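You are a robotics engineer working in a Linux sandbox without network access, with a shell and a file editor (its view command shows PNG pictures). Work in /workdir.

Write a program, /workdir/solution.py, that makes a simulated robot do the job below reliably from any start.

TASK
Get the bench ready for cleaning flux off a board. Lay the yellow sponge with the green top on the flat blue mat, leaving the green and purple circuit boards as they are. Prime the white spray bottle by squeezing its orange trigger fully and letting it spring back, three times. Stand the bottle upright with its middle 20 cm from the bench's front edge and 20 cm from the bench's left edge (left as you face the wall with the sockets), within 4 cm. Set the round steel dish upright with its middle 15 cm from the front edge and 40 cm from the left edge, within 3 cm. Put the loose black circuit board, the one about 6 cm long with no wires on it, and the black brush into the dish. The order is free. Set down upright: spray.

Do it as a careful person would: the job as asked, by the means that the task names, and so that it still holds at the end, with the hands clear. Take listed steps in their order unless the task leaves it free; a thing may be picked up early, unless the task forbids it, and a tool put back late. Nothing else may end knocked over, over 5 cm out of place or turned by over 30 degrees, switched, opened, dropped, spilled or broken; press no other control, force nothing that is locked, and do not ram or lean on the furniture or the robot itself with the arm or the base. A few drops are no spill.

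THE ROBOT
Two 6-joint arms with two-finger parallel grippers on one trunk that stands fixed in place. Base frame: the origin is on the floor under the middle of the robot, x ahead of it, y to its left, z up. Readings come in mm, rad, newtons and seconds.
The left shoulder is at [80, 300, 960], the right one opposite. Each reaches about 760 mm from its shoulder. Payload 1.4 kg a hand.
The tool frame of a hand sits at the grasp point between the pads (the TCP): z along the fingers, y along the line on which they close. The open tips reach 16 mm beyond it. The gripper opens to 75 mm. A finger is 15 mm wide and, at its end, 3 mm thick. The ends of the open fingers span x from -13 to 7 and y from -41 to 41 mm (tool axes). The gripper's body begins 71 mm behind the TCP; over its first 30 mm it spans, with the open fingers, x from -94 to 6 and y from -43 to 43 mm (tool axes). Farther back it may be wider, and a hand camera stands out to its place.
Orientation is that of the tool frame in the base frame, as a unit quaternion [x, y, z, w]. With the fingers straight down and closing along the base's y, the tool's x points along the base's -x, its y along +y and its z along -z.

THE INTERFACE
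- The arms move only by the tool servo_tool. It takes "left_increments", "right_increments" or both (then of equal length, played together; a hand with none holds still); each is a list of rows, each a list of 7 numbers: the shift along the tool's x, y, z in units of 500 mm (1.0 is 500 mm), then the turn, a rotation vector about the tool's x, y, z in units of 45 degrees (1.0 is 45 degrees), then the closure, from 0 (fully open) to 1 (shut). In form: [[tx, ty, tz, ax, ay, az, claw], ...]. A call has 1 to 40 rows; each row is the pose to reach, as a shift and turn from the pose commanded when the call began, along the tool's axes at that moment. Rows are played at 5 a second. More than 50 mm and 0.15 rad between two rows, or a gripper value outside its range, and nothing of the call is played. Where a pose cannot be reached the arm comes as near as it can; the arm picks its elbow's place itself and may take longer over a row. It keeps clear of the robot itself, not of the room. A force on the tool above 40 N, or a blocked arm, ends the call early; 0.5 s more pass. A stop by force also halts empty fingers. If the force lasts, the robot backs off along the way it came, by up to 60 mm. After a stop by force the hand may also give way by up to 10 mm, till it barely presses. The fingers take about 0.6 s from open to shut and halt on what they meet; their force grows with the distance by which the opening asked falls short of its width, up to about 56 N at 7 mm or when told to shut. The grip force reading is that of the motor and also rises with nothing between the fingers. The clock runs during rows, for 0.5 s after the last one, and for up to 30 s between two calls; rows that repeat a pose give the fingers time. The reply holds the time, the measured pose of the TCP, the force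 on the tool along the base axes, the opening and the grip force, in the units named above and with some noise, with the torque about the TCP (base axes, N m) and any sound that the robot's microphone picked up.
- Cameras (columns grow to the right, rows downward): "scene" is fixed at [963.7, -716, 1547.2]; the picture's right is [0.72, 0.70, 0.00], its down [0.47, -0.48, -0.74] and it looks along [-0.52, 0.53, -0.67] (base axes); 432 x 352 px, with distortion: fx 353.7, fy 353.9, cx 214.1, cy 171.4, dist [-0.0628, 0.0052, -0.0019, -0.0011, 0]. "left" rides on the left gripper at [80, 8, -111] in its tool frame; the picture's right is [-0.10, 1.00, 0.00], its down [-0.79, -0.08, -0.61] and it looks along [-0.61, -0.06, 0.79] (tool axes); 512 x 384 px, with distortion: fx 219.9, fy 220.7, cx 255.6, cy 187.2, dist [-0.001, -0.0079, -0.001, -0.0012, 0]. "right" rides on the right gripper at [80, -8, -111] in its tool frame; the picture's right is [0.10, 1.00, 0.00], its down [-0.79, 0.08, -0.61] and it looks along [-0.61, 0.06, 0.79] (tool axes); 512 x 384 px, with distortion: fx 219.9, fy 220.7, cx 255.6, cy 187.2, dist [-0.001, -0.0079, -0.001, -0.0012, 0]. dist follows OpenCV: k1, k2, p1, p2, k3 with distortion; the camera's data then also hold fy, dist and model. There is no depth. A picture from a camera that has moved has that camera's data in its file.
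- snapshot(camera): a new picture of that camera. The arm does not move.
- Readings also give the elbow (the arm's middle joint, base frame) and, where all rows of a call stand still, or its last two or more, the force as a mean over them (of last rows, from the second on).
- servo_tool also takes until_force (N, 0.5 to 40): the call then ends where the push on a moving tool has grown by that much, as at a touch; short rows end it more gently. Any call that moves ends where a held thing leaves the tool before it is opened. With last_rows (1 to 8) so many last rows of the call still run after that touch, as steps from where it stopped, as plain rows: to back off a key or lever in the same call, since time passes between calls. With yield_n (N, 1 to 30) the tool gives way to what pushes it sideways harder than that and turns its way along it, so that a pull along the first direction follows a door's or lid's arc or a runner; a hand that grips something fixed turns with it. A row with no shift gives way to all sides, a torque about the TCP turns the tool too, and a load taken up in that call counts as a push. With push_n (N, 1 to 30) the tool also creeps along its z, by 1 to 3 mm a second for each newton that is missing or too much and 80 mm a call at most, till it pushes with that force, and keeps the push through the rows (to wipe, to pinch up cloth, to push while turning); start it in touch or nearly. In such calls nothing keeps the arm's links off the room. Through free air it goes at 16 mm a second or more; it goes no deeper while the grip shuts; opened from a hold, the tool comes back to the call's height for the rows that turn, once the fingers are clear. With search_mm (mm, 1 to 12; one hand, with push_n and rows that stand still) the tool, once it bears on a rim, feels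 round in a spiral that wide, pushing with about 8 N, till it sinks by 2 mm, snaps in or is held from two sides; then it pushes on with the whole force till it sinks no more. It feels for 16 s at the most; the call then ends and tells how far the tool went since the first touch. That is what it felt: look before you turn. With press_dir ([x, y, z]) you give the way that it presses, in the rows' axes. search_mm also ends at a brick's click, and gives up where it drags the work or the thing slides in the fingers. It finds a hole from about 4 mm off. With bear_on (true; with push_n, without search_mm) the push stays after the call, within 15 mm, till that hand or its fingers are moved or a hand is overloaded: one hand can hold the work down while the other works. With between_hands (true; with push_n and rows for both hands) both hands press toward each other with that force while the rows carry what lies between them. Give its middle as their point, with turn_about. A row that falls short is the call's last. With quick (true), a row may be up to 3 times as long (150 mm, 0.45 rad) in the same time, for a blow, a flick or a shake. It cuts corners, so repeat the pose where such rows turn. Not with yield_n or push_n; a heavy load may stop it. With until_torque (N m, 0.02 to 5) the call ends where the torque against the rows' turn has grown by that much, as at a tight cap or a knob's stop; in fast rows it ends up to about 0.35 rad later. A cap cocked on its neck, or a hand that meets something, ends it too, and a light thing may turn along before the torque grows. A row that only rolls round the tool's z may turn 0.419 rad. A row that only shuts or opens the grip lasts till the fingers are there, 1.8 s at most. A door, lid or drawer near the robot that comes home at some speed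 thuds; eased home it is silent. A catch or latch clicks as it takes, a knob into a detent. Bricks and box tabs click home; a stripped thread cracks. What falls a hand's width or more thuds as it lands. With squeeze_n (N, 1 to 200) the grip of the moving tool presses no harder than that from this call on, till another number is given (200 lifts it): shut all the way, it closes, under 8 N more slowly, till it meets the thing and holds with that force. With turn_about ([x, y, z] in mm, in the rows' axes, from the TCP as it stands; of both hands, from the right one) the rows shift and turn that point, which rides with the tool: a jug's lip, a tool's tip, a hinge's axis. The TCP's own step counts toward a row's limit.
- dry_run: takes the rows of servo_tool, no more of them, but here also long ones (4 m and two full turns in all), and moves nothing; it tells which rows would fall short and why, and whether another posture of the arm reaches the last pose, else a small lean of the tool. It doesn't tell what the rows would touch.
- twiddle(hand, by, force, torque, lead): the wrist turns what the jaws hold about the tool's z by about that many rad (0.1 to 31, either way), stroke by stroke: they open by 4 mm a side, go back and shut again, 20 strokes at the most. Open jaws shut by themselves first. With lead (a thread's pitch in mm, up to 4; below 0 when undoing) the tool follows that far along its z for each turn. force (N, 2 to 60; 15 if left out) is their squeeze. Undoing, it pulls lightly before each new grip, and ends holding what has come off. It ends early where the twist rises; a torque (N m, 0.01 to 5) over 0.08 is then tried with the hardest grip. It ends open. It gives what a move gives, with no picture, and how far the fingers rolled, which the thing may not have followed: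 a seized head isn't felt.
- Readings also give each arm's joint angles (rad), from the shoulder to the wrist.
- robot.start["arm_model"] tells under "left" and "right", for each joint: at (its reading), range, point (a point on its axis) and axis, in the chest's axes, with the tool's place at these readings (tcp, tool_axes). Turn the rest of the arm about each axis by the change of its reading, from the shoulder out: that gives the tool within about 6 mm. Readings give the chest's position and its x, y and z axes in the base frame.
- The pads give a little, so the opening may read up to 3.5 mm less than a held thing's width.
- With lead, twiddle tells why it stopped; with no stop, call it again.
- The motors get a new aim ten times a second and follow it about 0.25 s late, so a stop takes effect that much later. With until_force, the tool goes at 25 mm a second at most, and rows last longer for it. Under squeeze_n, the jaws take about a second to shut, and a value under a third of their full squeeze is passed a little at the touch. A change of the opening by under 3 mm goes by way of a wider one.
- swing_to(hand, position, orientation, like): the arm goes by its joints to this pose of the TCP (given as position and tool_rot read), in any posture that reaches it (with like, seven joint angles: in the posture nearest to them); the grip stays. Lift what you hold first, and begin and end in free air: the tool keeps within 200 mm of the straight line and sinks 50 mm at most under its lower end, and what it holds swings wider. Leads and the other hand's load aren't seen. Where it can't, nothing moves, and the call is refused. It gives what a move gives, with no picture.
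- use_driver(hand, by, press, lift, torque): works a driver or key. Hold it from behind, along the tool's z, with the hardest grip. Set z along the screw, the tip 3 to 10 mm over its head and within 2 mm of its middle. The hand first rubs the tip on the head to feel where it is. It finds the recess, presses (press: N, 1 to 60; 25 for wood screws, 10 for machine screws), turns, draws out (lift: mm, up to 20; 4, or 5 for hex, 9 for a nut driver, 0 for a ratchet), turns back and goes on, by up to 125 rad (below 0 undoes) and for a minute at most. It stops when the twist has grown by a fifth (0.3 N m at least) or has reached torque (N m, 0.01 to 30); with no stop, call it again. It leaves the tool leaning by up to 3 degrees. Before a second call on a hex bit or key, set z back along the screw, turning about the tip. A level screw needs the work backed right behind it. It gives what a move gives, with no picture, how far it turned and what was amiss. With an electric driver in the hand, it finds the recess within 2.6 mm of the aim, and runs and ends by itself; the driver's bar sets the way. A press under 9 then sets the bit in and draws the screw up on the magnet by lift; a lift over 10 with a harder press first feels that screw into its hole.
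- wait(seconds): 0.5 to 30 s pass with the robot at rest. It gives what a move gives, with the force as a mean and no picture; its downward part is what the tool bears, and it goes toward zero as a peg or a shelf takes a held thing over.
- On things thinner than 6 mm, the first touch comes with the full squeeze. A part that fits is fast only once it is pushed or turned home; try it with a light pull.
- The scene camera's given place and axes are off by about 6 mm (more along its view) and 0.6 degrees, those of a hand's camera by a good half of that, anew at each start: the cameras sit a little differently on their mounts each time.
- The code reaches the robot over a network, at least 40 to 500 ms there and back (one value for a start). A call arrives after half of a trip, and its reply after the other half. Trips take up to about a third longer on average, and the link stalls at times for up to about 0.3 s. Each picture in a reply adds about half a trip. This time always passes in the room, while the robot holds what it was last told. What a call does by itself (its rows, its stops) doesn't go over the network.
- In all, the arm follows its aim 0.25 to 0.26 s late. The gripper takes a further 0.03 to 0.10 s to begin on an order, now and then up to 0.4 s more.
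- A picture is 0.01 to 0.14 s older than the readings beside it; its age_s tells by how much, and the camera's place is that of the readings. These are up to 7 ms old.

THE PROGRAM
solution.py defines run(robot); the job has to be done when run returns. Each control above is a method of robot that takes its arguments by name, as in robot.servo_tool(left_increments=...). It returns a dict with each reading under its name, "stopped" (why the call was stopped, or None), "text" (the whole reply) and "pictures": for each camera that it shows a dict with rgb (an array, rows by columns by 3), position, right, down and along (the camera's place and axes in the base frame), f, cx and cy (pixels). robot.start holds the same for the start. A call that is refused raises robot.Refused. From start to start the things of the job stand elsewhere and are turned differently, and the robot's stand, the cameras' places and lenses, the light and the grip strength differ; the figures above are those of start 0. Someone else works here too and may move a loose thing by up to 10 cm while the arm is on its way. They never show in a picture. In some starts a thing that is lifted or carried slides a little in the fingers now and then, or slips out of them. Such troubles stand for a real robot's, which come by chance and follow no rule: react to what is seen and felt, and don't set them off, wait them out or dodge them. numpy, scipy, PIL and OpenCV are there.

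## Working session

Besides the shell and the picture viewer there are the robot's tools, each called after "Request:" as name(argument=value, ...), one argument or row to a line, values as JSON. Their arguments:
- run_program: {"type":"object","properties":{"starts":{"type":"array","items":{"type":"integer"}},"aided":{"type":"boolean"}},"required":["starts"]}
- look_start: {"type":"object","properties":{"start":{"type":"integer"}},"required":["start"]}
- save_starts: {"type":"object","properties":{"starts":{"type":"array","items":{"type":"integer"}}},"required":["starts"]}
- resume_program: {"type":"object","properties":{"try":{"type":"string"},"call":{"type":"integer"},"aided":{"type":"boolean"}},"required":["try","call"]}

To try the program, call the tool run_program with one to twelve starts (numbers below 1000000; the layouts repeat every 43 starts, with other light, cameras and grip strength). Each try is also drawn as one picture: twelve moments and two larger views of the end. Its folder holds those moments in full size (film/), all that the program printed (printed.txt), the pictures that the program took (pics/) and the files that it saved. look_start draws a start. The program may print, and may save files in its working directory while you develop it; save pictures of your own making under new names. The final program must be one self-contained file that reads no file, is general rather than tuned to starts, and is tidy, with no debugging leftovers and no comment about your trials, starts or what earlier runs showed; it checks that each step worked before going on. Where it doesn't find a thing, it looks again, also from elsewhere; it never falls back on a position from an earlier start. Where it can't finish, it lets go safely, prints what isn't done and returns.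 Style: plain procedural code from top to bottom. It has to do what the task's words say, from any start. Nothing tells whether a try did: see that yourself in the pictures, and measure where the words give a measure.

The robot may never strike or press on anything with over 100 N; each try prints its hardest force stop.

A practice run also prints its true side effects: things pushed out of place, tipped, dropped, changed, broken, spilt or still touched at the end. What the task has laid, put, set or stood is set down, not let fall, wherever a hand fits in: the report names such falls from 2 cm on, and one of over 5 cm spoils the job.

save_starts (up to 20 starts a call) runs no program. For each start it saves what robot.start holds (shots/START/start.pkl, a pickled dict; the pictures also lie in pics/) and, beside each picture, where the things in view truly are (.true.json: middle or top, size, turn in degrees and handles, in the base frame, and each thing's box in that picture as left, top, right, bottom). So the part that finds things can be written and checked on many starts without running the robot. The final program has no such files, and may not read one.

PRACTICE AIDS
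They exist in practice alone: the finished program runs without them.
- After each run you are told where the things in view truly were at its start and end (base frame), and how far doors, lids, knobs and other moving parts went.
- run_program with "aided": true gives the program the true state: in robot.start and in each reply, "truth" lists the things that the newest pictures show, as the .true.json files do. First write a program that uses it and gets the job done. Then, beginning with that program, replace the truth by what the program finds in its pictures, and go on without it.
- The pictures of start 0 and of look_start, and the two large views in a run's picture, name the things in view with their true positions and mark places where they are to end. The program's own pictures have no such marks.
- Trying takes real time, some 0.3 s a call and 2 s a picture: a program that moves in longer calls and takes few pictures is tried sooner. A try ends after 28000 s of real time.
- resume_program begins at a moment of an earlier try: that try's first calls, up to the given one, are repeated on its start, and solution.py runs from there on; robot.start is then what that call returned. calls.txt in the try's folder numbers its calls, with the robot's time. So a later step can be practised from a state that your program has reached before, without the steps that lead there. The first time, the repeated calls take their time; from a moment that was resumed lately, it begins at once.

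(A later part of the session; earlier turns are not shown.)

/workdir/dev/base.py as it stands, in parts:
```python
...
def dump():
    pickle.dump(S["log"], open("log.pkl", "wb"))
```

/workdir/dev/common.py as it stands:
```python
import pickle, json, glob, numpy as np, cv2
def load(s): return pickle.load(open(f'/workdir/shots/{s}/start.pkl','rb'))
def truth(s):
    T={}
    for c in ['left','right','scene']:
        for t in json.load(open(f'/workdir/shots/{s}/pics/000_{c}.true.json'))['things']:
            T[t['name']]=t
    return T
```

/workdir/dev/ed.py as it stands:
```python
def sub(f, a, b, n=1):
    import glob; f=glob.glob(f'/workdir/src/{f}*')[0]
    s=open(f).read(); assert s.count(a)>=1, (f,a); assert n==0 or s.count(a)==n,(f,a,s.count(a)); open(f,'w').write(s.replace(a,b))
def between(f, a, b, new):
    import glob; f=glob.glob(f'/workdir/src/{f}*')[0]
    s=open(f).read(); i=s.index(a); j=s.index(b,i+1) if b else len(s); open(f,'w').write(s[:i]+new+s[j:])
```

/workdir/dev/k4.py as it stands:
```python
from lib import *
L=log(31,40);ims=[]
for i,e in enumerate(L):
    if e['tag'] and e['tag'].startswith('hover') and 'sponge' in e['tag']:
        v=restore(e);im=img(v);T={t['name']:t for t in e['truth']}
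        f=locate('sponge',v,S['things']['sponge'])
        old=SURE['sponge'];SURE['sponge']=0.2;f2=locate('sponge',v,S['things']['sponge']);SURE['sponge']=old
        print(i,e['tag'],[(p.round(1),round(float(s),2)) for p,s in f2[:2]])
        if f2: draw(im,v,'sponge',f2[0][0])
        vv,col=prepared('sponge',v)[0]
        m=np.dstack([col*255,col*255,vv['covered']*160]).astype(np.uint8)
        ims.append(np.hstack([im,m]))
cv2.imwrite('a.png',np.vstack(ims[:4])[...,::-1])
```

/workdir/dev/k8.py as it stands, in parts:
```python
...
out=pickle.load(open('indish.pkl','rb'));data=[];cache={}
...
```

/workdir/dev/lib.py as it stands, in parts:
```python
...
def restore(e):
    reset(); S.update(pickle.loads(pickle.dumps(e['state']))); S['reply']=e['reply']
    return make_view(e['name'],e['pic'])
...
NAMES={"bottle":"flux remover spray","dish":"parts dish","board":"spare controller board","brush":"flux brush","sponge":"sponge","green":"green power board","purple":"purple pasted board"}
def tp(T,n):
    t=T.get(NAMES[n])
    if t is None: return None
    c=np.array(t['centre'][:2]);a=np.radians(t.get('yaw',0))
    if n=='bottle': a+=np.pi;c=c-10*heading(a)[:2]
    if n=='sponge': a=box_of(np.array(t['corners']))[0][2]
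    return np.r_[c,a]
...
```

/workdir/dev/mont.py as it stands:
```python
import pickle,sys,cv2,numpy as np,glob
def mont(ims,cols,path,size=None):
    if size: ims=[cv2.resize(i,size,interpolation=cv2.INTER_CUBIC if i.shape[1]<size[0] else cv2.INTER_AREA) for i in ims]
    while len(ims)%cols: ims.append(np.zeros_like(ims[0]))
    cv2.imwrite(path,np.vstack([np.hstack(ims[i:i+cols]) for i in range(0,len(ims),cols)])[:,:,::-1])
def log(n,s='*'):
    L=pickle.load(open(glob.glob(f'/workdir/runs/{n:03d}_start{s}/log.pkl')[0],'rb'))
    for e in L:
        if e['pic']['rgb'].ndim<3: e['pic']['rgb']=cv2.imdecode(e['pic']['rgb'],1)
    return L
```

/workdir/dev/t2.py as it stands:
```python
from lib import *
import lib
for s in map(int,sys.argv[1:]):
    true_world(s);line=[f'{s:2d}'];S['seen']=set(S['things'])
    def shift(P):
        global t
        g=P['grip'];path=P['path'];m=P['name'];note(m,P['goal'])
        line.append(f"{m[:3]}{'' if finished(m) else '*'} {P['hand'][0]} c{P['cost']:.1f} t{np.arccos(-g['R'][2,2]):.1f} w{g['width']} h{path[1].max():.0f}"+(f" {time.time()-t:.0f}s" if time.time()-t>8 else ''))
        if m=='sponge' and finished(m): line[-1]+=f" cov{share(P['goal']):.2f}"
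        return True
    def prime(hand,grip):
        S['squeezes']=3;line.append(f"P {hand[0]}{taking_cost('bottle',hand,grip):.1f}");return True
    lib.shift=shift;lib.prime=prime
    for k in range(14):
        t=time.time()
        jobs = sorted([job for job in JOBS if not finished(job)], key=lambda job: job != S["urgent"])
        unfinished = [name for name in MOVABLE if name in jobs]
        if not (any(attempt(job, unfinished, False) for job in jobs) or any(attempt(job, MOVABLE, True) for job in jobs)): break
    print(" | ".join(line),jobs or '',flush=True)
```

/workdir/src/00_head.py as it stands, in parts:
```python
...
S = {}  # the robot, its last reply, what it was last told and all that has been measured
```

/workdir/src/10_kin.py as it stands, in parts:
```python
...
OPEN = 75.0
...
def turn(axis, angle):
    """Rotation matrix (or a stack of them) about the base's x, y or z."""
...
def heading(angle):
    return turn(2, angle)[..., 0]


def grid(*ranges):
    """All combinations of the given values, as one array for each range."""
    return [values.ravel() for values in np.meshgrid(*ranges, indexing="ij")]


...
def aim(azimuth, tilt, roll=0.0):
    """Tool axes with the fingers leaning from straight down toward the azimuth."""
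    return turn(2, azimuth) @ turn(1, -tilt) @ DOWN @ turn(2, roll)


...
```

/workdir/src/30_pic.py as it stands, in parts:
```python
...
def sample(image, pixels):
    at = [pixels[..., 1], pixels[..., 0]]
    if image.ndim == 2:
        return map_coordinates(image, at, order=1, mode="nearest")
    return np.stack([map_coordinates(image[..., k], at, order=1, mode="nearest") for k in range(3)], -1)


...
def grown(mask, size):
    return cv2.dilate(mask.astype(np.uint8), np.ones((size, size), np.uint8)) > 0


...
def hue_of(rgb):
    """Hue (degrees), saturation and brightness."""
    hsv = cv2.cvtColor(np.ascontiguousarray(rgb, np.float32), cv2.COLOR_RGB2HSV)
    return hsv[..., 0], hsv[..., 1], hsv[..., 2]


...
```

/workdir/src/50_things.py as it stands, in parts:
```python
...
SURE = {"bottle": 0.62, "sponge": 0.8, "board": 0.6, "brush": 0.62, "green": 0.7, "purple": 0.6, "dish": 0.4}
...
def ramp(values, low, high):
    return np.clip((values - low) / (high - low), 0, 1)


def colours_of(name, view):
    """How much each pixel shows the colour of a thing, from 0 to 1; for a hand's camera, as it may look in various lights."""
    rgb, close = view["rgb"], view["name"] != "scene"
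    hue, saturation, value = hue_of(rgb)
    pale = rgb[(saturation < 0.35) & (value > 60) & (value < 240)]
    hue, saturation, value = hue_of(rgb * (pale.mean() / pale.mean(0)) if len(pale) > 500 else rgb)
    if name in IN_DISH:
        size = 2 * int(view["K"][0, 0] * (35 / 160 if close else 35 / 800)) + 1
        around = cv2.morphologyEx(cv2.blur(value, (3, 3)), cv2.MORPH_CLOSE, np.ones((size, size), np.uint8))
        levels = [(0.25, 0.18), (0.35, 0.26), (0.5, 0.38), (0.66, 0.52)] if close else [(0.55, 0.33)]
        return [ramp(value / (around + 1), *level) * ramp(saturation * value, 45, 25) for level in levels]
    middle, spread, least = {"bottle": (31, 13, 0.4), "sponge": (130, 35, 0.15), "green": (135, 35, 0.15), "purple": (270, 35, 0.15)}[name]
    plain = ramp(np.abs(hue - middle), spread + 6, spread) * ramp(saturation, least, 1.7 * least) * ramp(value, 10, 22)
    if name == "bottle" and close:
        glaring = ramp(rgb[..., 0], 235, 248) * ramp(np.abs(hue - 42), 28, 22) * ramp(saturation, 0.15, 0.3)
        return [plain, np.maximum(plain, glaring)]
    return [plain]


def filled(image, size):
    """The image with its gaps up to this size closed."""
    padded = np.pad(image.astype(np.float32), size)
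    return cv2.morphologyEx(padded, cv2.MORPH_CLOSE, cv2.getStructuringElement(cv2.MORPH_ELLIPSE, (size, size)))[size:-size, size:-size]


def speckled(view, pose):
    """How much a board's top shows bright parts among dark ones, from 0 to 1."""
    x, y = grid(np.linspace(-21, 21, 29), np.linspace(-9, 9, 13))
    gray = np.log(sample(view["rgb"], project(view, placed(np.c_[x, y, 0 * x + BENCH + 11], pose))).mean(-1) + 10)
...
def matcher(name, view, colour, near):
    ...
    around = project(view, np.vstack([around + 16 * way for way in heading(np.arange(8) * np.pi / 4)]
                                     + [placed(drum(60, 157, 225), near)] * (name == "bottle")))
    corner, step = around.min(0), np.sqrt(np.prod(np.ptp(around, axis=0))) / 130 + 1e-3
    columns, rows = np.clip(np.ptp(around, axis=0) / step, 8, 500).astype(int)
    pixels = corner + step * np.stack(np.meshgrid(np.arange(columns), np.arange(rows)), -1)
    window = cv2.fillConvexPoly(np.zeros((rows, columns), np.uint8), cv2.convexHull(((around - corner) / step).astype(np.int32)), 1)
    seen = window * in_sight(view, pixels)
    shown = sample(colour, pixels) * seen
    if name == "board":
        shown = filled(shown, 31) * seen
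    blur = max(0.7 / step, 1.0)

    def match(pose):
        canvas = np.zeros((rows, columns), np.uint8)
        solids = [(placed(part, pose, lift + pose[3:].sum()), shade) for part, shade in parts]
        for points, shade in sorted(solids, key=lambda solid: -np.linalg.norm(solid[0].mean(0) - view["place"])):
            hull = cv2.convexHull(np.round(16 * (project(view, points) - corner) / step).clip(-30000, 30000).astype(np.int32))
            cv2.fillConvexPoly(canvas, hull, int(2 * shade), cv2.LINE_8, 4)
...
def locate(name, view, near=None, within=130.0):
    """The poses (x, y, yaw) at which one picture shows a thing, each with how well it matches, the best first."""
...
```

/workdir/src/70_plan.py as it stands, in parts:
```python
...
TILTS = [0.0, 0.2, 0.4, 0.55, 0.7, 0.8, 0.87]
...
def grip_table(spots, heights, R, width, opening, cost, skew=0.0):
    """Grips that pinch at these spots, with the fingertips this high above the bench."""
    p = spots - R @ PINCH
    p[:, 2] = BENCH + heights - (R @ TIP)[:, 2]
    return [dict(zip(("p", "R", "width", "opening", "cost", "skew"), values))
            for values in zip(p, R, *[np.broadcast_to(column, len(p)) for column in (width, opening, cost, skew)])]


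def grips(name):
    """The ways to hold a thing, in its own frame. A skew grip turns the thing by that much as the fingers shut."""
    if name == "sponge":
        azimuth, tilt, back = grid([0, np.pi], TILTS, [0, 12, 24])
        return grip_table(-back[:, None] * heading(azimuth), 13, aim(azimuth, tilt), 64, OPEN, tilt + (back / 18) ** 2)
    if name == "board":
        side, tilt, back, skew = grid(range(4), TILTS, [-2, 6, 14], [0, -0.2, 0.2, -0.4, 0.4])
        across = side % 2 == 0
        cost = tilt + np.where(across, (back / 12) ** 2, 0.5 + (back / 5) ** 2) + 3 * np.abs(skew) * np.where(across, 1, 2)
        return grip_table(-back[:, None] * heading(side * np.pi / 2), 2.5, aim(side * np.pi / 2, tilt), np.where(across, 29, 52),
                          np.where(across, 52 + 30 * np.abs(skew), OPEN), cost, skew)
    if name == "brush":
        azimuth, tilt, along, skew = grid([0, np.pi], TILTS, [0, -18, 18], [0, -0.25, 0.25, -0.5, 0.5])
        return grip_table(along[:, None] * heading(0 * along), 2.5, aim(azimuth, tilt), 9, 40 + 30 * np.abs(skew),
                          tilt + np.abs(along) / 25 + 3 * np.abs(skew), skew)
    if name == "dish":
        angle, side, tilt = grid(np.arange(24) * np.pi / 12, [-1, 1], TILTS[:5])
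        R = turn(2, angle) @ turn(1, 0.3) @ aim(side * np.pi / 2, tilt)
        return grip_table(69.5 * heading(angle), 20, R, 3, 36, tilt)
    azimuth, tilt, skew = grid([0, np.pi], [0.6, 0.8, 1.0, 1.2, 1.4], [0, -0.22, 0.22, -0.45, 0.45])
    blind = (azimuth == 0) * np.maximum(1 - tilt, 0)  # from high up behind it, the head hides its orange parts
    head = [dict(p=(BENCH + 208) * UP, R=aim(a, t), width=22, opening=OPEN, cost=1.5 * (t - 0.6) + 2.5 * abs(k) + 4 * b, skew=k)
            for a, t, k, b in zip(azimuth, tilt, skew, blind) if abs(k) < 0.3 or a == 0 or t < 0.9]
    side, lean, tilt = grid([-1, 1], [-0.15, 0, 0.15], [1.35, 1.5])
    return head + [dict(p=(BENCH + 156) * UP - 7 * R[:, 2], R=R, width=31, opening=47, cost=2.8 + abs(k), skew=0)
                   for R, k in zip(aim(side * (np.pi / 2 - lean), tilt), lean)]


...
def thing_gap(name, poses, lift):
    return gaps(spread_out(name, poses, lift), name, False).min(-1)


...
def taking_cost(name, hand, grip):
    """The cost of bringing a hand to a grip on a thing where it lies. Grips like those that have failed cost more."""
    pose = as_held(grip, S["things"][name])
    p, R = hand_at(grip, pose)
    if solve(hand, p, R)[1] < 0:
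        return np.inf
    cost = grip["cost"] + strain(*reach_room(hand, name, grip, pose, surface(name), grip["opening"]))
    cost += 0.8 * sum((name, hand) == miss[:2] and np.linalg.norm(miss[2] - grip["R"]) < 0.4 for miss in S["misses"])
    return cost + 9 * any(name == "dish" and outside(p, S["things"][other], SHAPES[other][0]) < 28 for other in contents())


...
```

```bash
cd /workdir/dev; pkill -f stress.py; cp -r ../src src_v1; python3 - <<'E'
from ed import *
between('70','''        azimuth, tilt, back = grid([0, np.pi], TILTS, [0, 12, 24])''','''    if name == "board":
        side, tilt''','''        azimuth, tilt, back, lean = grid([0, np.pi], TILTS, [0, 12, 24], [0, -0.15, 0.15, -0.28, 0.28])
        table = grip_table(-back[:, None] * heading(azimuth), 13 + 12 * np.abs(lean), turn(0, lean) @ aim(azimuth, tilt), 64, OPEN,
                           tilt + (back / 18) ** 2 + 16 * np.abs(lean))
        return [grip for grip, usable in zip(table, (lean == 0) | ((back == 0) & (tilt < 0.6))) if usable]
''')
sub('70','''[0, -18, 18], [0, -0.25, 0.25, -0.5, 0.5])''','''[0, -18, 18], [0, -0.25, 0.25, -0.5, 0.5, -0.75, 0.75])''')
sub('70','''tilt + np.abs(along) / 25 + 3 * np.abs(skew), skew)''','''tilt + np.abs(along) / 25 + 3 * np.abs(skew) + 3 * (np.abs(skew) > 0.6), skew)''')
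E
time python3 t2.py 30; time python3 stress.py l 13; cat st0.txt | awk '{print $1,$2}' | sort | uniq -c
```

```text
30 | spo l c11.0 t0.6 w64 h29 cov0.64 | bot l c1.5 t1.0 w22 h33 | P l0.0 | dis l c0.0 t0.3 w3 h30 | boa r c1.9 t0.7 w52 h58 | bru r c1.9 t0.8 w9 h58 
ok n5 13 [380 400] brush | spo l c5.0 t0.8 l0.0 w64 h29 cov0.77 | bot l c1.5 t1.0 l0.0 w22 h33 | P l0.0 | dis r c0.0 t0.3 l0.3 w3 h30 | boa r c0.8 t0.6 l0.0 w29 h58 | bru r c6.3 t0.8 l0.0 w9 h58
      1 FAIL n4
    108 ok n5
     31 ok n6
      1 ok n8
real	0m7.605s
user	0m7.234s
sys	0m0.357s

real	0m5.370s
user	0m5.077s
sys	0m0.295s
```

```bash
cd /workdir/dev; python3 - <<'E'
from ed import *
sub('70','''    cost += 0.8 * sum((name, hand) == miss[:2]''','''    cost += 9 * bool(grip["skew"] and thing_gap(name, pose, 0.0) < 2)
    cost += 0.8 * sum((name, hand) == miss[:2]''')
E
python3 k4.py
```

```text
22 hover 0.6 sponge [(array([364.2, 205.4,   1.4]), 0.84), (array([363.9, 205.1,   1.4]), 0.84)]
23 hover 0 sponge [(array([357.2, 162.7,   1.5]), 0.59), (array([364.2, 205.4,   1.4]), 0.59)]
26 hover 0.6 sponge [(array([364.4, 205.6,   1.4]), 0.74), (array([364.3, 205.3,   1.4]), 0.74)]
29 hover 0.6 sponge [(array([365.3, 212.7,   1.4]), 0.83), (array([365.3, 212.5,   1.4]), 0.83)]
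30 hover 0 sponge [(array([365.8, 212.3,   1.4]), 0.68), (array([365.4, 212.6,   1.4]), 0.68)]
33 hover 0.6 sponge [(array([362.9, 203.4,   1.4]), 0.98), (array([362.8, 203.3,   1.4]), 0.98)]
34 hover 0 sponge [(array([362.5, 202.6,   1.4]), 0.93), (array([362.5, 202.9,   1.4]), 0.93)]
```

View /workdir/dev/a.png

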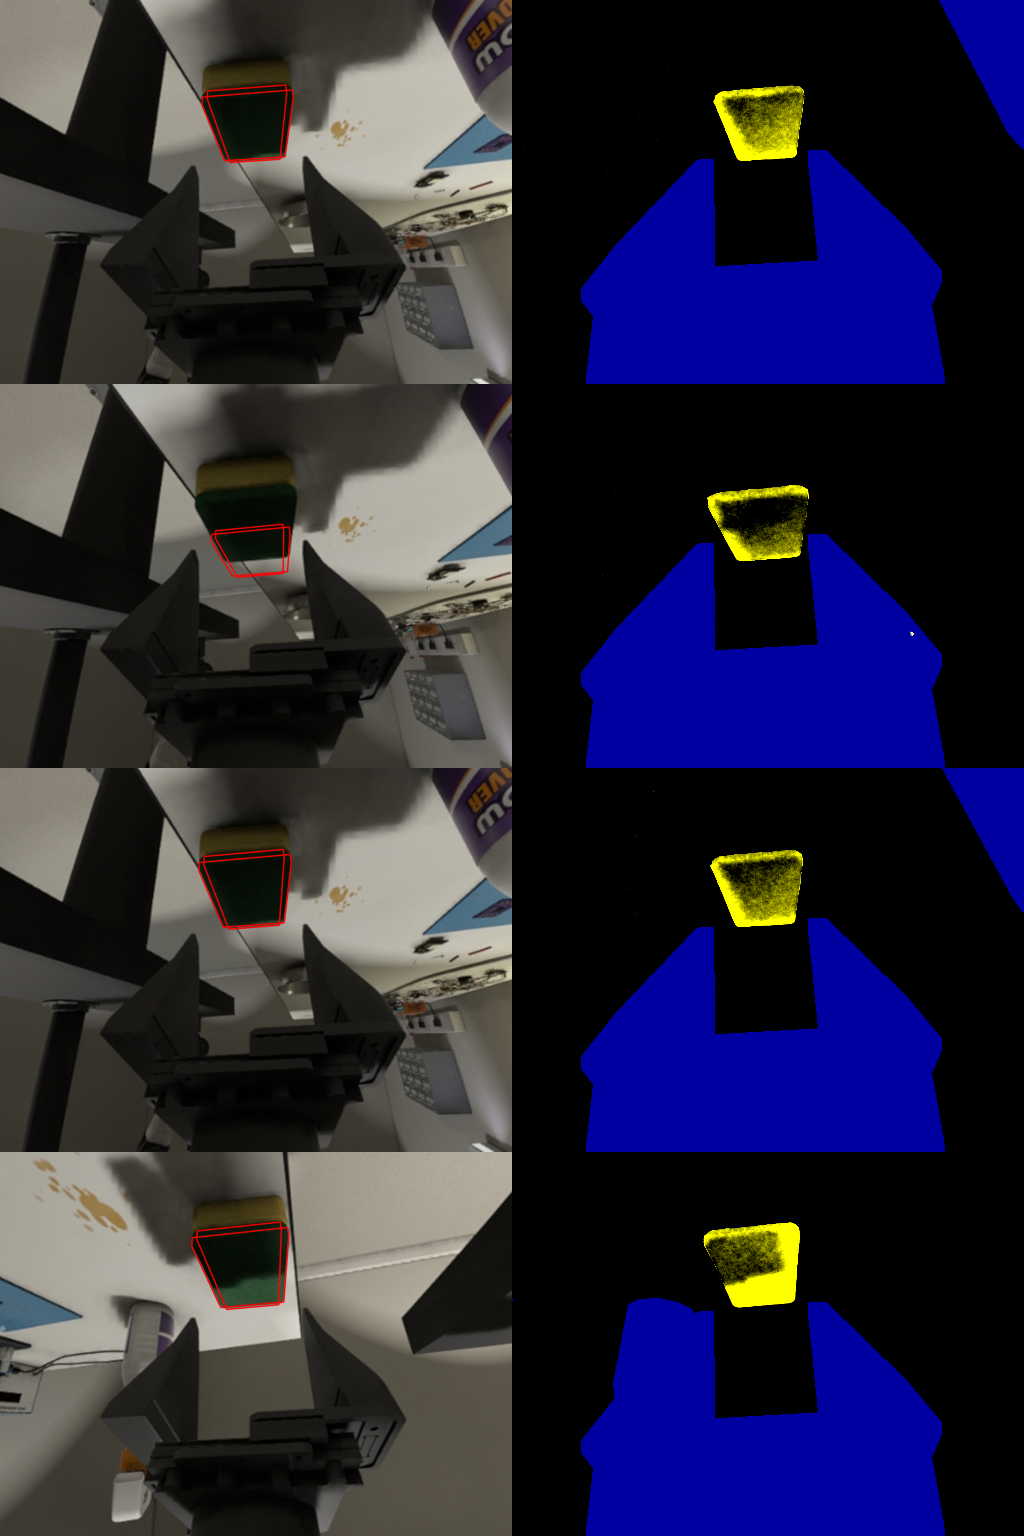

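```bash
cd /workdir/dev; python3 - <<'E'
from ed import *
between('50','''    middle, spread, least = {"bottle"''','''def filled(''','''    middle, spread, least = {"bottle": (31, 13, 0.4), "sponge": (130, 35, 0.15), "green": (135, 35, 0.15), "purple": (270, 35, 0.15)}[name]

    def tinted(hue, saturation):
        return ramp(np.abs(hue - middle), spread + 6, spread) * ramp(saturation, least, 1.7 * least)

    plain = tinted(hue, saturation) * ramp(value, 10, 22)
    if name == "bottle" and close:
        glaring = ramp(rgb[..., 0], 235, 248) * ramp(np.abs(hue - 42), 28, 22) * ramp(saturation, 0.15, 0.3)
        return [plain, np.maximum(plain, glaring)]
    if name == "sponge" and close:
        hue, saturation, value = hue_of(cv2.GaussianBlur(balanced, (0, 0), 1.5))
        shaded = tinted(hue, saturation) * ramp(saturation * value, 1.5, 3.5) * ramp(value, 30, 22)
        return [plain, np.maximum(plain, shaded)]
    return [plain]


''')
sub('50','''    hue, saturation, value = hue_of(rgb * (pale.mean() / pale.mean(0)) if len(pale) > 500 else rgb)
''','''    balanced = rgb * (pale.mean() / pale.mean(0)) if len(pale) > 500 else rgb
    hue, saturation, value = hue_of(balanced)
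''')
E
sed -i "s/vv,col=prepared('sponge',v)\[0\]/vv,col=prepared('sponge',v)[1]/" k4.py; python3 k4.py; ls ../runs | awk -F_ '{print $1}' | uniq -c | tr '\n' ' '; for d in ../runs/*; do [ -f $d/log.pkl ] && echo -n "${d##*/} "; done
```

```text
22 hover 0.6 sponge [(array([364.5, 205.3,   1.4]), 0.98), (array([364.2, 205.3,   1.4]), 0.98)]
23 hover 0 sponge [(array([364.2, 205.3,   1.4]), 0.98), (array([364.2, 205.3,   1.4]), 0.98)]
26 hover 0.6 sponge [(array([364.6, 205.6,   1.4]), 0.98), (array([364.1, 205.5,   1.4]), 0.98)]
29 hover 0.6 sponge [(array([365. , 212.8,   1.4]), 0.98), (array([365. , 212.7,   1.4]), 0.98)]
30 hover 0 sponge [(array([365.5, 212.9,   1.4]), 0.98), (array([365.6, 212.9,   1.4]), 0.98)]
33 hover 0.6 sponge [(array([362.8, 203.4,   1.4]), 0.99), (array([363.3, 203.5,   1.4]), 0.99)]
34 hover 0 sponge [(array([362.7, 203.2,   1.4]), 0.99), (array([362.9, 203.1,   1.4]), 0.99)]
      1 002       1 004       4 005       2 006      12 007       1 008       1 009       1 010       6 011       1 012      12 013       6 014       1 015       6 016       8 017       1 018       1 019       1 020      12 021      12 022      12 023       1 024       1 025      10 026      12 027       2 028      12 029       3 031 004_start0 005_start14 005_start26 005_start3 005_start5 006_start14 006_start26 007_start1 007_start10 007_start12 007_start16 007_start17 007_start18 007_start20 007_start22 007_start24 007_start27 007_start4 007_start7 008_start10 010_start10 011_start0 011_start12 011_start17 011_start2 011_start7 012_start0 013_start1 013_start3 013_start9 014_start18 014_start5 014_start7 016_start11 016_start14 016_start24 016_start25 016_start28 016_start7 017_start0 017_start10 017_start11 017_start12 017_start13 017_start2 017_start24 017_start8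 021_start1 021_start15 021_start16 021_start22 021_start26 021_start3 021_start4 021_start5 021_start6 021_start67 021_start68 021_start9 022_start14 022_start17 022_start18 022_start19 022_start20 022_start21 022_start23 022_start25 022_start27 022_start28 022_start29 022_start7 023_start100 023_start111 023_start131 023_start150 023_start177 023_start193 023_start223 023_start235 023_start269 023_start283 023_start310 023_start327 024_start269 025_start269 026_start108 026_start269 026_start48 026_start50 026_start54 026_start55 026_start57 026_start61 026_start65 026_start66 027_start1035 027_start1038 027_start1049 027_start1055 027_start1060 027_start1061 027_start269 027_start430 027_start440 027_start442 027_start443 027_start50 031_start30 031_start37 031_start40 
```

View /workdir/dev/a.png

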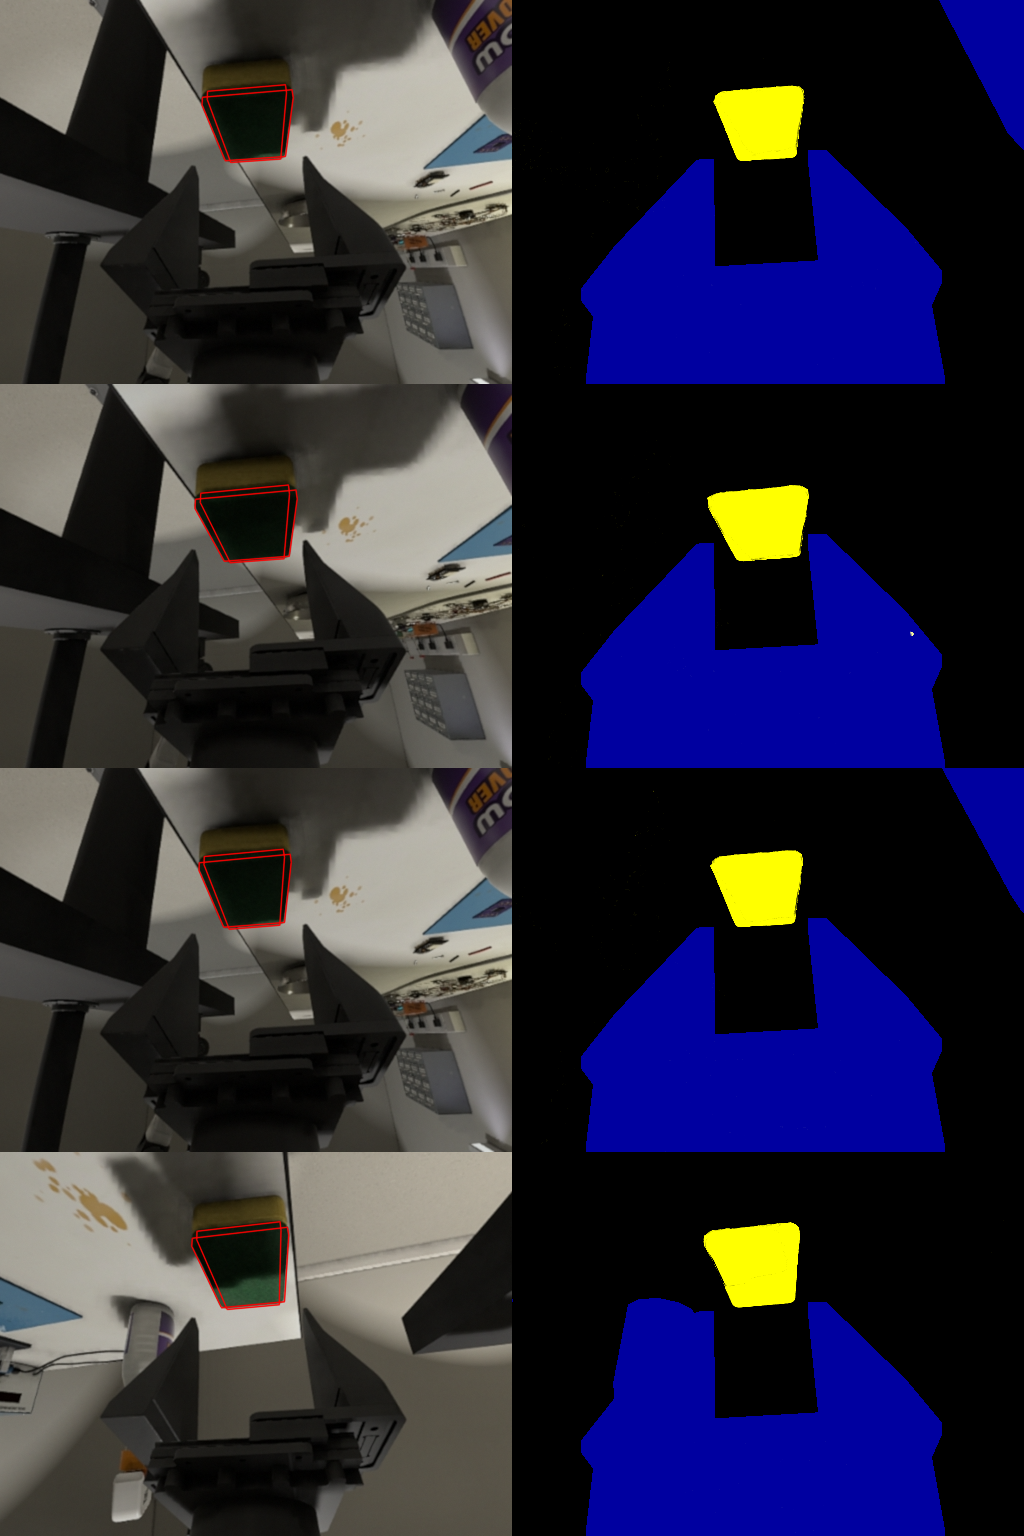

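```bash
cd /workdir/dev; cat > k9.py <<'E'
from lib import *
import lib,re
from multiprocessing import Pool
def one(d):
    n,s=map(int,re.findall(r'\d+',d.split('/')[-1]));out=[]
    for i,e in enumerate(log(n,s)):
        if e['tag'] and e['tag'].startswith('hover') and e['name']!='scene':
            name=e['tag'].split()[-1]
            if name=='bottle': continue
            v=restore(e);T={t['name']:t for t in e['truth'] or []}
            if NAMES[name] not in T: continue
            t=tp(T,name)
            if np.linalg.norm((t-S['things'][name])[:2])>40: continue
            old=SURE[name];SURE[name]=0.1;f=locate(name,v,S['things'][name]);SURE[name]=old
            good=[x for x in f if np.linalg.norm((x[0]-t)[:2])<14];bad=[x for x in f if np.linalg.norm((x[0]-t)[:2])>=14]
            out.append((name,n,s,i,good[0][1] if good else 0,bad[0][1] if bad else 0,np.linalg.norm((good[0][0]-t)[:2]) if good else 99))
    return out
if __name__=='__main__':
    ds=[d for d in sorted(glob.glob('/workdir/runs/0[23]*')) if os.path.exists(d+'/log.pkl') and int(d.split('/')[-1][:3])>=22]
    with Pool(2) as p: R=sum(p.map(one,ds),[])
    pickle.dump(R,open('k9.pkl','wb'))
    for name in ('sponge','dish','board','brush'):
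        r=[x for x in R if x[0]==name]
        print(name,len(r),'sure',SURE[name],'lowest',[(x[1:4],round(float(x[4]),2)) for x in sorted(r,key=lambda x:x[4])[:6]])
        print('   false',[(x[1:4],round(float(x[4]),2),round(float(x[5]),2)) for x in sorted(r,key=lambda x:x[4]-x[5])[:5]])
        print('   err',np.percentile([x[6] for x in r],[50,90,100]).round(1))
E
time python3 k9.py; cat k7.py k8.py
```

```text
sponge 81 sure 0.8 lowest [((27, 1038, 23), 0.96), ((22, 7, 23), 0.97), ((22, 29, 23), 0.97), ((23, 177, 23), 0.97), ((22, 25, 35), 0.97), ((22, 17, 20), 0.97)]
   false [((27, 269, 23), 0.99, 0.8), ((23, 269, 23), 0.99, 0.79), ((31, 40, 30), 0.98, 0.61), ((31, 40, 23), 0.98, 0.59), ((27, 1038, 23), 0.96, 0.0)]
   err [ 5.   8.7 11.3]
dish 80 sure 0.4 lowest [((27, 440, 46), 0.56), ((22, 21, 48), 0.57), ((23, 310, 47), 0.57), ((23, 100, 46), 0.58), ((22, 27, 46), 0.58), ((22, 23, 43), 0.58)]
   false [((23, 100, 46), 0.58, 0.47), ((23, 100, 45), 0.6, 0.49), ((27, 440, 46), 0.56, 0.39), ((23, 111, 51), 0.65, 0.43), ((23, 150, 43), 0.62, 0.39)]
   err [ 5.1 10.2 12. ]
board 81 sure 0.6 lowest [((27, 440, 51), 0.92), ((27, 1049, 47), 0.95), ((31, 40, 62), 0.95), ((22, 29, 48), 0.95), ((22, 17, 47), 0.96), ((27, 442, 49), 0.96)]
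   false [((22, 29, 48), 0.95, 0.95), ((31, 40, 62), 0.95, 0.94), ((27, 1049, 46), 0.97, 0.9), ((27, 50, 49), 0.97, 0.86), ((22, 7, 48), 0.98, 0.86)]
   err [ 5.   9.3 14. ]
brush 78 sure 0.62 lowest [((27, 443, 56), 0.88), ((27, 443, 55), 0.89), ((23, 177, 55), 0.91), ((23, 235, 57), 0.93), ((23, 235, 58), 0.93), ((23, 177, 56), 0.93)]
   false [((27, 443, 56), 0.88, 0.88), ((22, 27, 57), 0.97, 0.92), ((27, 1049, 53), 0.97, 0.92), ((23, 177, 55), 0.91, 0.84), ((23, 131, 56), 0.98, 0.9)]
   err [ 4.4  9.4 13. ]
# in-dish views of all logs, with truth
from lib import *
out=[]
for d in sorted(glob.glob('/workdir/runs/0*_start*/log.pkl')):
    r,s=d.split('/')[-2].split('_start');r,s=int(r),int(s)
    if r<21: continue
    T={}
    for i,e in enumerate(log(r,s)):
        T.update({t['name']:t for t in e['truth'] or []})
        if e['name']!='scene' and e['tag'] in('inside','left dish','left board','left brush') and 'dish' in e['state']['things']:
            v=restore(e);dd=tp(T,'dish')
            ins={n:bool(np.linalg.norm((tp(T,n)-dd)[:2])<58) for n in IN_DISH}
            out.append((r,s,i,e['tag'],ins,{n:round(float(locate_in_dish(n,v)[1]),2) for n in IN_DISH}))
pickle.dump(out,open('indish.pkl','wb'))
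for n in IN_DISH:
    for tag in ('inside','left dish','left board','left brush'):
        for val in (True,False):
            x=sorted(o[5][n] for o in out if o[3]==tag and o[4][n]==val)
            if x: print(n,tag,val,len(x),x[:8] if val else x[-8:])
from lib import *
out=pickle.load(open('indish.pkl','rb'));data=[];cache={}
for o in out:
    if cache.get('k')!=o[:2]: cache={'k':o[:2],'L':log(*o[:2])}
    e=cache['L'][o[2]];v=restore(e);m=S['things']['dish'][:2]
    rgb,seen,_=top_view(v,BENCH+IN_DISH['brush']+9,m-90,m+90,1.0)
    data.append((o[:4],o[4]['brush'],o[5]['brush'],rgb,seen))
S.update(pickle.load(open('s37.pkl','rb')));P=rawpics(29,37)
for k in (218,243,245,247,257,259,273,285,300):
    v=make_view('right',P[k,'right']);spot_in('dish',v,within=36);m=S['things']['dish'][:2]
    rgb,seen,_=top_view(v,BENCH+IN_DISH['brush']+9,m-90,m+90,1.0)
    data.append(((29,37,k,'inside'),k>220,round(float(locate_in_dish('brush',v)[1]),2),rgb,seen))
pickle.dump(data,open('tops.pkl','wb'))
T=sorted([d for d in data if d[1]],key=lambda d:d[2])[:16];F=sorted([d for d in data if not d[1]],key=lambda d:-d[2])[:8]
ims=[]
for d in T+F:
    im=cv2.resize(np.clip(d[3]*1.3*(0.3+0.7*d[4][...,None]),0,255).astype(np.uint8),None,fx=1.1,fy=1.1);cv2.putText(im,f'{d[0][1]} {d[2]}',(2,14),0,0.5,(255,0,0));ims.append(im)
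cv2.imwrite('a.png',np.vstack([np.hstack(ims[i:i+8]) for i in range(0,24,8)])[...,::-1])
real	4m43.586s
user	8m51.600s
sys	0m5.682s
```

```bash
cd /workdir/dev; cat > k10.py <<'E'
from lib import *
data=pickle.load(open('tops.pkl','rb'))
print(len(data),sum(d[1] for d in data))
def score(rgb,seen,R=25,half=48):
    gray=cv2.GaussianBlur(np.log(rgb.mean(2)+10).astype(np.float32),(0,0),0.5)
    best=(-1,None)
    u,v=np.meshgrid(np.arange(-90,90.),np.arange(-90,90.),indexing='ij')
    for yaw in np.arange(72)*np.pi/72:
        pts=np.stack([u,v],-1)@turn(2,yaw)[:2,:2].T+90
        g=sample(gray,pts[...,::-1]);s=sample(seen.astype(np.float32),pts[...,::-1])>0.99
        g=cv2.blur(g,(1,5))
        def at(k): return np.roll(g,-k,1)
        step=at(1)-at(-1)
        wide=(at(5)-at(-5))
        # falling edge at -5, rising edge at +5
        rise=np.max([np.roll(step,-k,1) for k in (4,5,6)],0);fall=np.max([np.roll(-step,k,1) for k in (4,5,6)],0)
        m=ramp(np.minimum(rise,fall),*LEV)*s*(np.hypot(u,v)<72)
        tot=cv2.blur(m.astype(np.float32),(1,2*half+1))*(np.hypot(u,v)<R)
        k=np.unravel_index(tot.argmax(),tot.shape)
        if tot[k]>best[0]: best=(tot[k],np.r_[pts[k]-90,yaw])
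    return best
if __name__=='__main__':
    for LEV in ((0.03,0.1),(0.05,0.15)):
      for half,R in ((48,30),(40,35)):
        r=[(d[0],d[1],d[2],float(score(d[3],d[4],R,half)[0])) for d in data]
        for tag in ('inside',None):
            q=[x for x in r if tag is None or x[0][3]==tag]
            print(LEV,half,tag,'true',np.round(sorted(x[3] for x in q if x[1])[:10],2),'false',np.round(sorted(x[3] for x in q if not x[1])[-8:],2))
E
time python3 k10.py
```

```text
274 113
(0.03, 0.1) 48 inside true [0.58 0.6  0.6  0.63 0.68 0.69 0.72 0.73 0.75 0.78] false [0.55 0.55 0.57 0.58 0.58 0.59 0.6  0.62]
(0.03, 0.1) 48 None true [0.58 0.6  0.6  0.63 0.68 0.69 0.72 0.73 0.74 0.75] false [0.55 0.57 0.58 0.58 0.59 0.59 0.6  0.62]
(0.03, 0.1) 40 inside true [0.7  0.71 0.72 0.75 0.75 0.79 0.8  0.81 0.81 0.83] false [0.64 0.65 0.65 0.65 0.66 0.66 0.68 0.68]
(0.03, 0.1) 40 None true [0.7  0.71 0.72 0.74 0.75 0.75 0.79 0.8  0.81 0.81] false [0.65 0.65 0.65 0.66 0.66 0.68 0.68 0.7 ]
(0.05, 0.15) 48 inside true [0.54 0.55 0.56 0.57 0.57 0.64 0.66 0.67 0.69 0.73] false [0.5  0.5  0.5  0.51 0.51 0.52 0.52 0.53]
(0.05, 0.15) 48 None true [0.54 0.55 0.56 0.57 0.57 0.64 0.66 0.66 0.67 0.69] false [0.5  0.5  0.51 0.51 0.51 0.52 0.52 0.53]
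(0.05, 0.15) 40 inside true [0.65 0.66 0.67 0.68 0.68 0.69 0.73 0.76 0.76 0.77] false [0.59 0.59 0.6  0.6  0.6  0.61 0.61 0.62]
(0.05, 0.15) 40 None true [0.65 0.66 0.67 0.67 0.68 0.68 0.69 0.73 0.76 0.76] false [0.6  0.6  0.6  0.6  0.61 0.61 0.61 0.62]
real	6m22.011s
user	6m7.894s
sys	0m13.977s
```

```bash
cd /workdir/dev; cat > k11.py <<'E'
from lib import *
data=pickle.load(open('tops.pkl','rb'))
T=sorted([d for d in data if d[1]],key=lambda d:d[2])[:10];F=sorted([d for d in data if not d[1]],key=lambda d:-d[2])[:5]
ims=[]
for d in T+F:
    g=np.log(d[3].mean(2)+10);g=(g-g[d[4]].min())/np.ptp(g[d[4]])*255*(0.3+0.7*d[4])
    im=cv2.resize(np.dstack([np.clip(g,0,255).astype(np.uint8)]*3),None,fx=1.6,fy=1.6);cv2.putText(im,f'{d[0][:3]} {d[2]}',(2,14),0,0.5,(255,0,0));ims.append(im)
cv2.imwrite('a.png',np.vstack([np.hstack(ims[i:i+5]) for i in range(0,15,5)])[...,::-1])
E
python3 k11.py
```

```text
(no output)
```

View /workdir/dev/a.png

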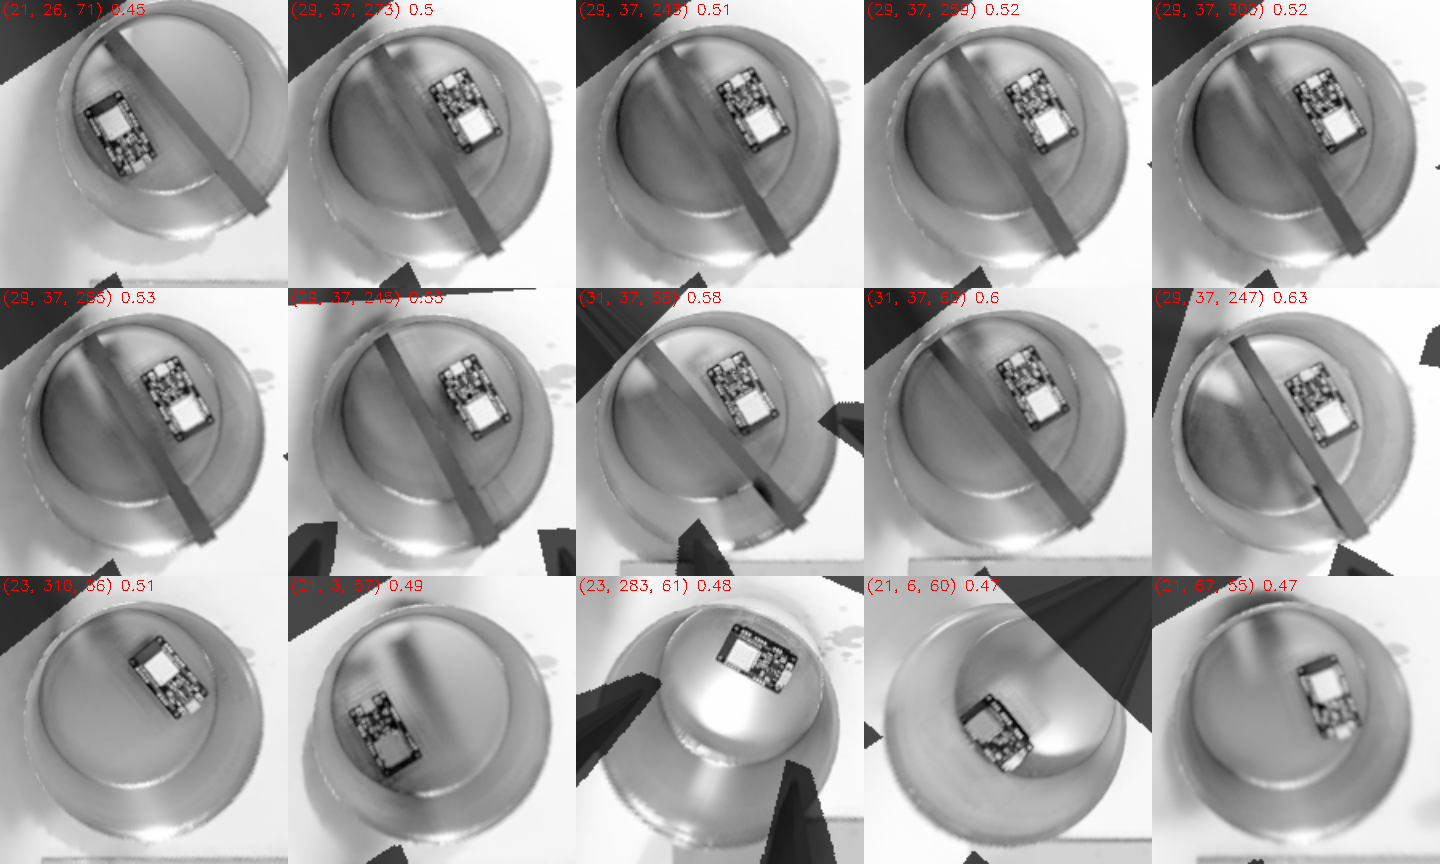

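```bash
cd /workdir/dev; cat > k10.py <<'E'
from lib import *
from multiprocessing import Pool
data=pickle.load(open('tops.pkl','rb'))
def score(rgb,seen,LEV,mode,dl=0.03):
    gray=np.log(rgb.mean(2)+10).astype(np.float32)
    detail=ramp(np.sqrt(np.abs(cv2.cornerMinEigenVal(gray,5))),0.015,0.05)
    free=~grown(~seen,7)&(cv2.blur(detail,(15,15))<0.45)
    sharp=cv2.GaussianBlur(gray,(0,0),0.8)-cv2.GaussianBlur(gray,(0,0),3.5)
    slope=np.gradient(sharp)
    along,across=np.meshgrid(np.arange(-66,67,3.),np.arange(-36,37,1.))
    best=(-1,None)
    for yaw in np.arange(90)*np.pi/90:
        a,b=heading(yaw)[:2],heading(yaw+np.pi/2)[:2]
        px=(along[...,None]*a+across[...,None]*b+90)[...,::-1]
        g=sample(slope[0]*b[0]+slope[1]*b[1],px);f=sample(free.astype(np.float32),px)
        g=cv2.blur(g*f,(3,1))
        up=cv2.dilate(ramp(g,*LEV),np.ones((3,1)));dn=cv2.dilate(ramp(-g,*LEV),np.ones((3,1)))
        m=np.minimum(up[10:],dn[:-10]) if mode==0 else (up[10:]+dn[:-10])/2 if mode==1 else np.sqrt(up[10:]*dn[:-10])
        s=m.sum(1)/np.maximum(f[5:-5].sum(1),34)
        if s.max()>best[0]: best=(s.max(),np.r_[(s.argmax()-31)*b,yaw])
    return best
def job(a): return [float(score(d[3],d[4],*a)[0]) for d in data]
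if __name__=='__main__':
    A=[(L,m) for L in ((0.003,0.012),(0.005,0.02),(0.01,0.03)) for m in (0,1)]
    with Pool(2) as p:
      for a,r in zip(A,p.map(job,A)):
        print(a,'true',np.round(sorted(x for x,d in zip(r,data) if d[1])[:10],2),'false',np.round(sorted(x for x,d in zip(r,data) if not d[1])[-8:],2))
E
time python3 k10.py
```

```text
((0.003, 0.012), 0) true [0.31 0.37 0.38 0.39 0.44 0.44 0.48 0.48 0.51 0.53] false [0.53 0.53 0.54 0.54 0.54 0.55 0.56 0.59]
((0.003, 0.012), 1) true [0.56 0.57 0.66 0.66 0.67 0.68 0.69 0.69 0.7  0.7 ] false [0.71 0.71 0.71 0.72 0.72 0.75 0.75 0.77]
((0.005, 0.02), 0) true [0.21 0.21 0.23 0.26 0.29 0.31 0.34 0.34 0.34 0.36] false [0.42 0.42 0.43 0.43 0.44 0.44 0.46 0.47]
((0.005, 0.02), 1) true [0.46 0.47 0.49 0.52 0.53 0.54 0.56 0.56 0.57 0.59] false [0.59 0.59 0.59 0.6  0.6  0.61 0.62 0.62]
((0.01, 0.03), 0) true [0.08 0.13 0.16 0.17 0.18 0.19 0.2  0.23 0.24 0.25] false [0.32 0.32 0.33 0.34 0.34 0.34 0.35 0.35]
((0.01, 0.03), 1) true [0.34 0.37 0.37 0.39 0.42 0.43 0.43 0.43 0.44 0.45] false [0.45 0.45 0.45 0.45 0.47 0.47 0.47 0.52]
real	1m3.333s
user	1m36.567s
sys	0m27.689s
```

```bash
cd /workdir/dev; cat > k11.py <<'E'
from k10 import *
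r=[score(d[3],d[4],(0.005,0.02),0) for d in data]
Z=list(zip(data,r))
T=sorted([z for z in Z if z[0][1]],key=lambda z:z[1][0])[:10];F=sorted([z for z in Z if not z[0][1]],key=lambda z:-z[1][0])[:5]
ims=[]
for d,(s,p) in T+F:
    g=np.log(d[3].mean(2)+10).astype(np.float32)
    detail=ramp(np.sqrt(np.abs(cv2.cornerMinEigenVal(g,5))),0.015,0.05)
    free=~grown(~d[4],7)&(cv2.blur(detail,(15,15))<0.45)
    g=(g-g[d[4]].min())/np.ptp(g[d[4]])*255
    im=np.dstack([np.clip(g,0,255).astype(np.uint8)]*3);im[~free,2]=200
    im=cv2.resize(im,None,fx=1.6,fy=1.6);cv2.putText(im,f'{d[0][:3]} {d[2]} {s:.2f}',(2,14),0,0.5,(255,0,0))
    for t in (-66,-33,0,33,66):
        q=(p[:2]+t*heading(p[2])[:2]+90)*1.6;cv2.circle(im,(int(q[1]),int(q[0])),2,(255,0,0),-1)
    ims.append(im)
cv2.imwrite('a.png',np.vstack([np.hstack(ims[i:i+5]) for i in range(0,15,5)])[...,::-1])
E
python3 k11.py
```

```text
Traceback (most recent call last):
  File "/workdir/dev/k11.py", line 16, in <module>
    cv2.imwrite('a.png',np.vstack([np.hstack(ims[i:i+5]) for i in range(0,15,5)])[...,::-1])
                                   ~~~~~~~~~^^^^^^^^^^^^
ValueError: all the input array dimensions except for the concatenation axis must match exactly, but along dimension 0, the array at index 0 has size 288 and the array at index 2 has size 290
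```

View /workdir/dev/a.png

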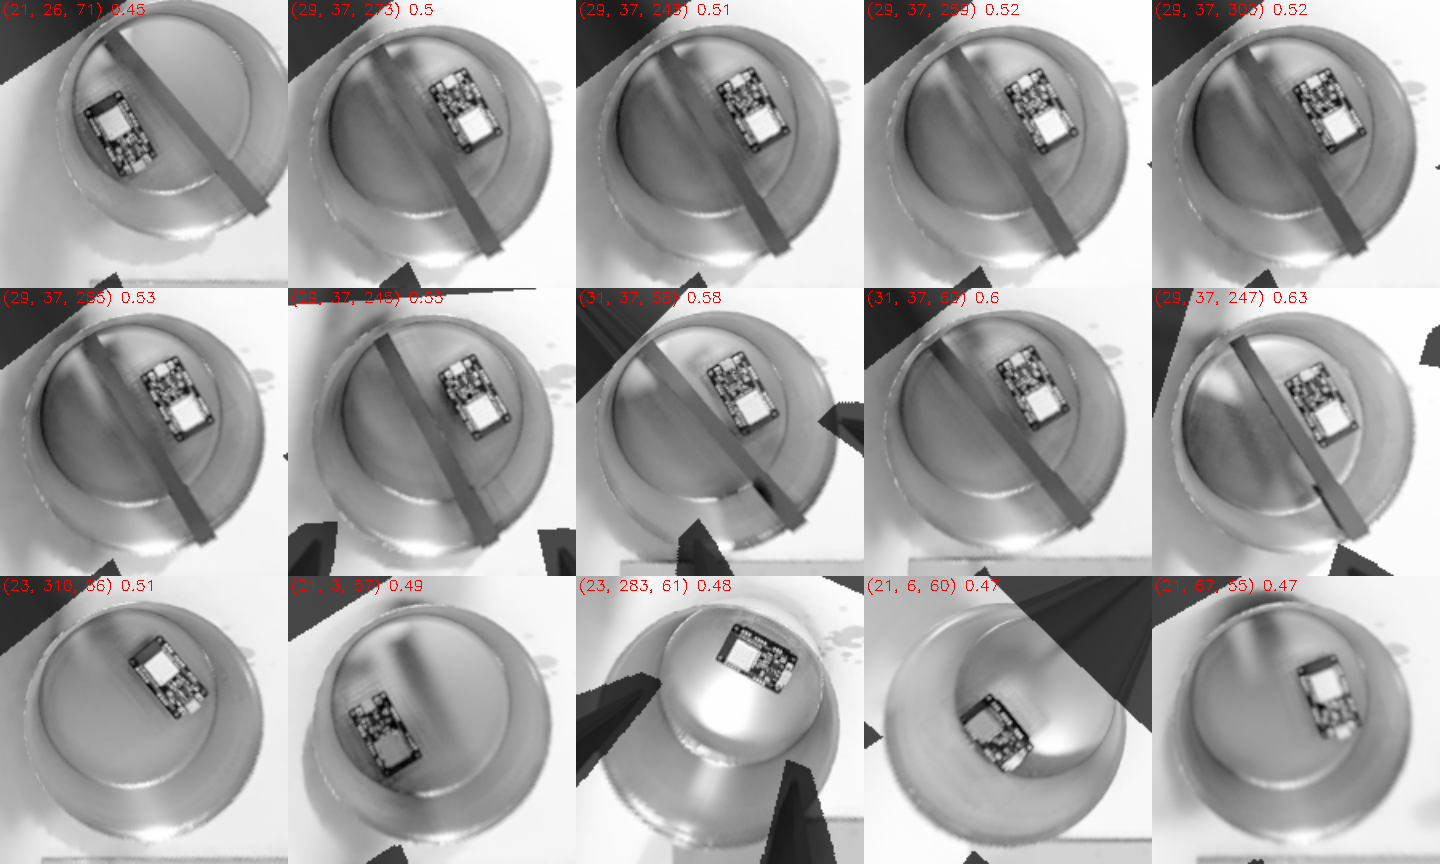

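```bash
cd /workdir/dev; sed -i 's/im=cv2.resize(im,None,fx=1.6,fy=1.6)/im=cv2.resize(im,(288,288))/' k11.py; python3 k11.py
```

```text
(no output)
```

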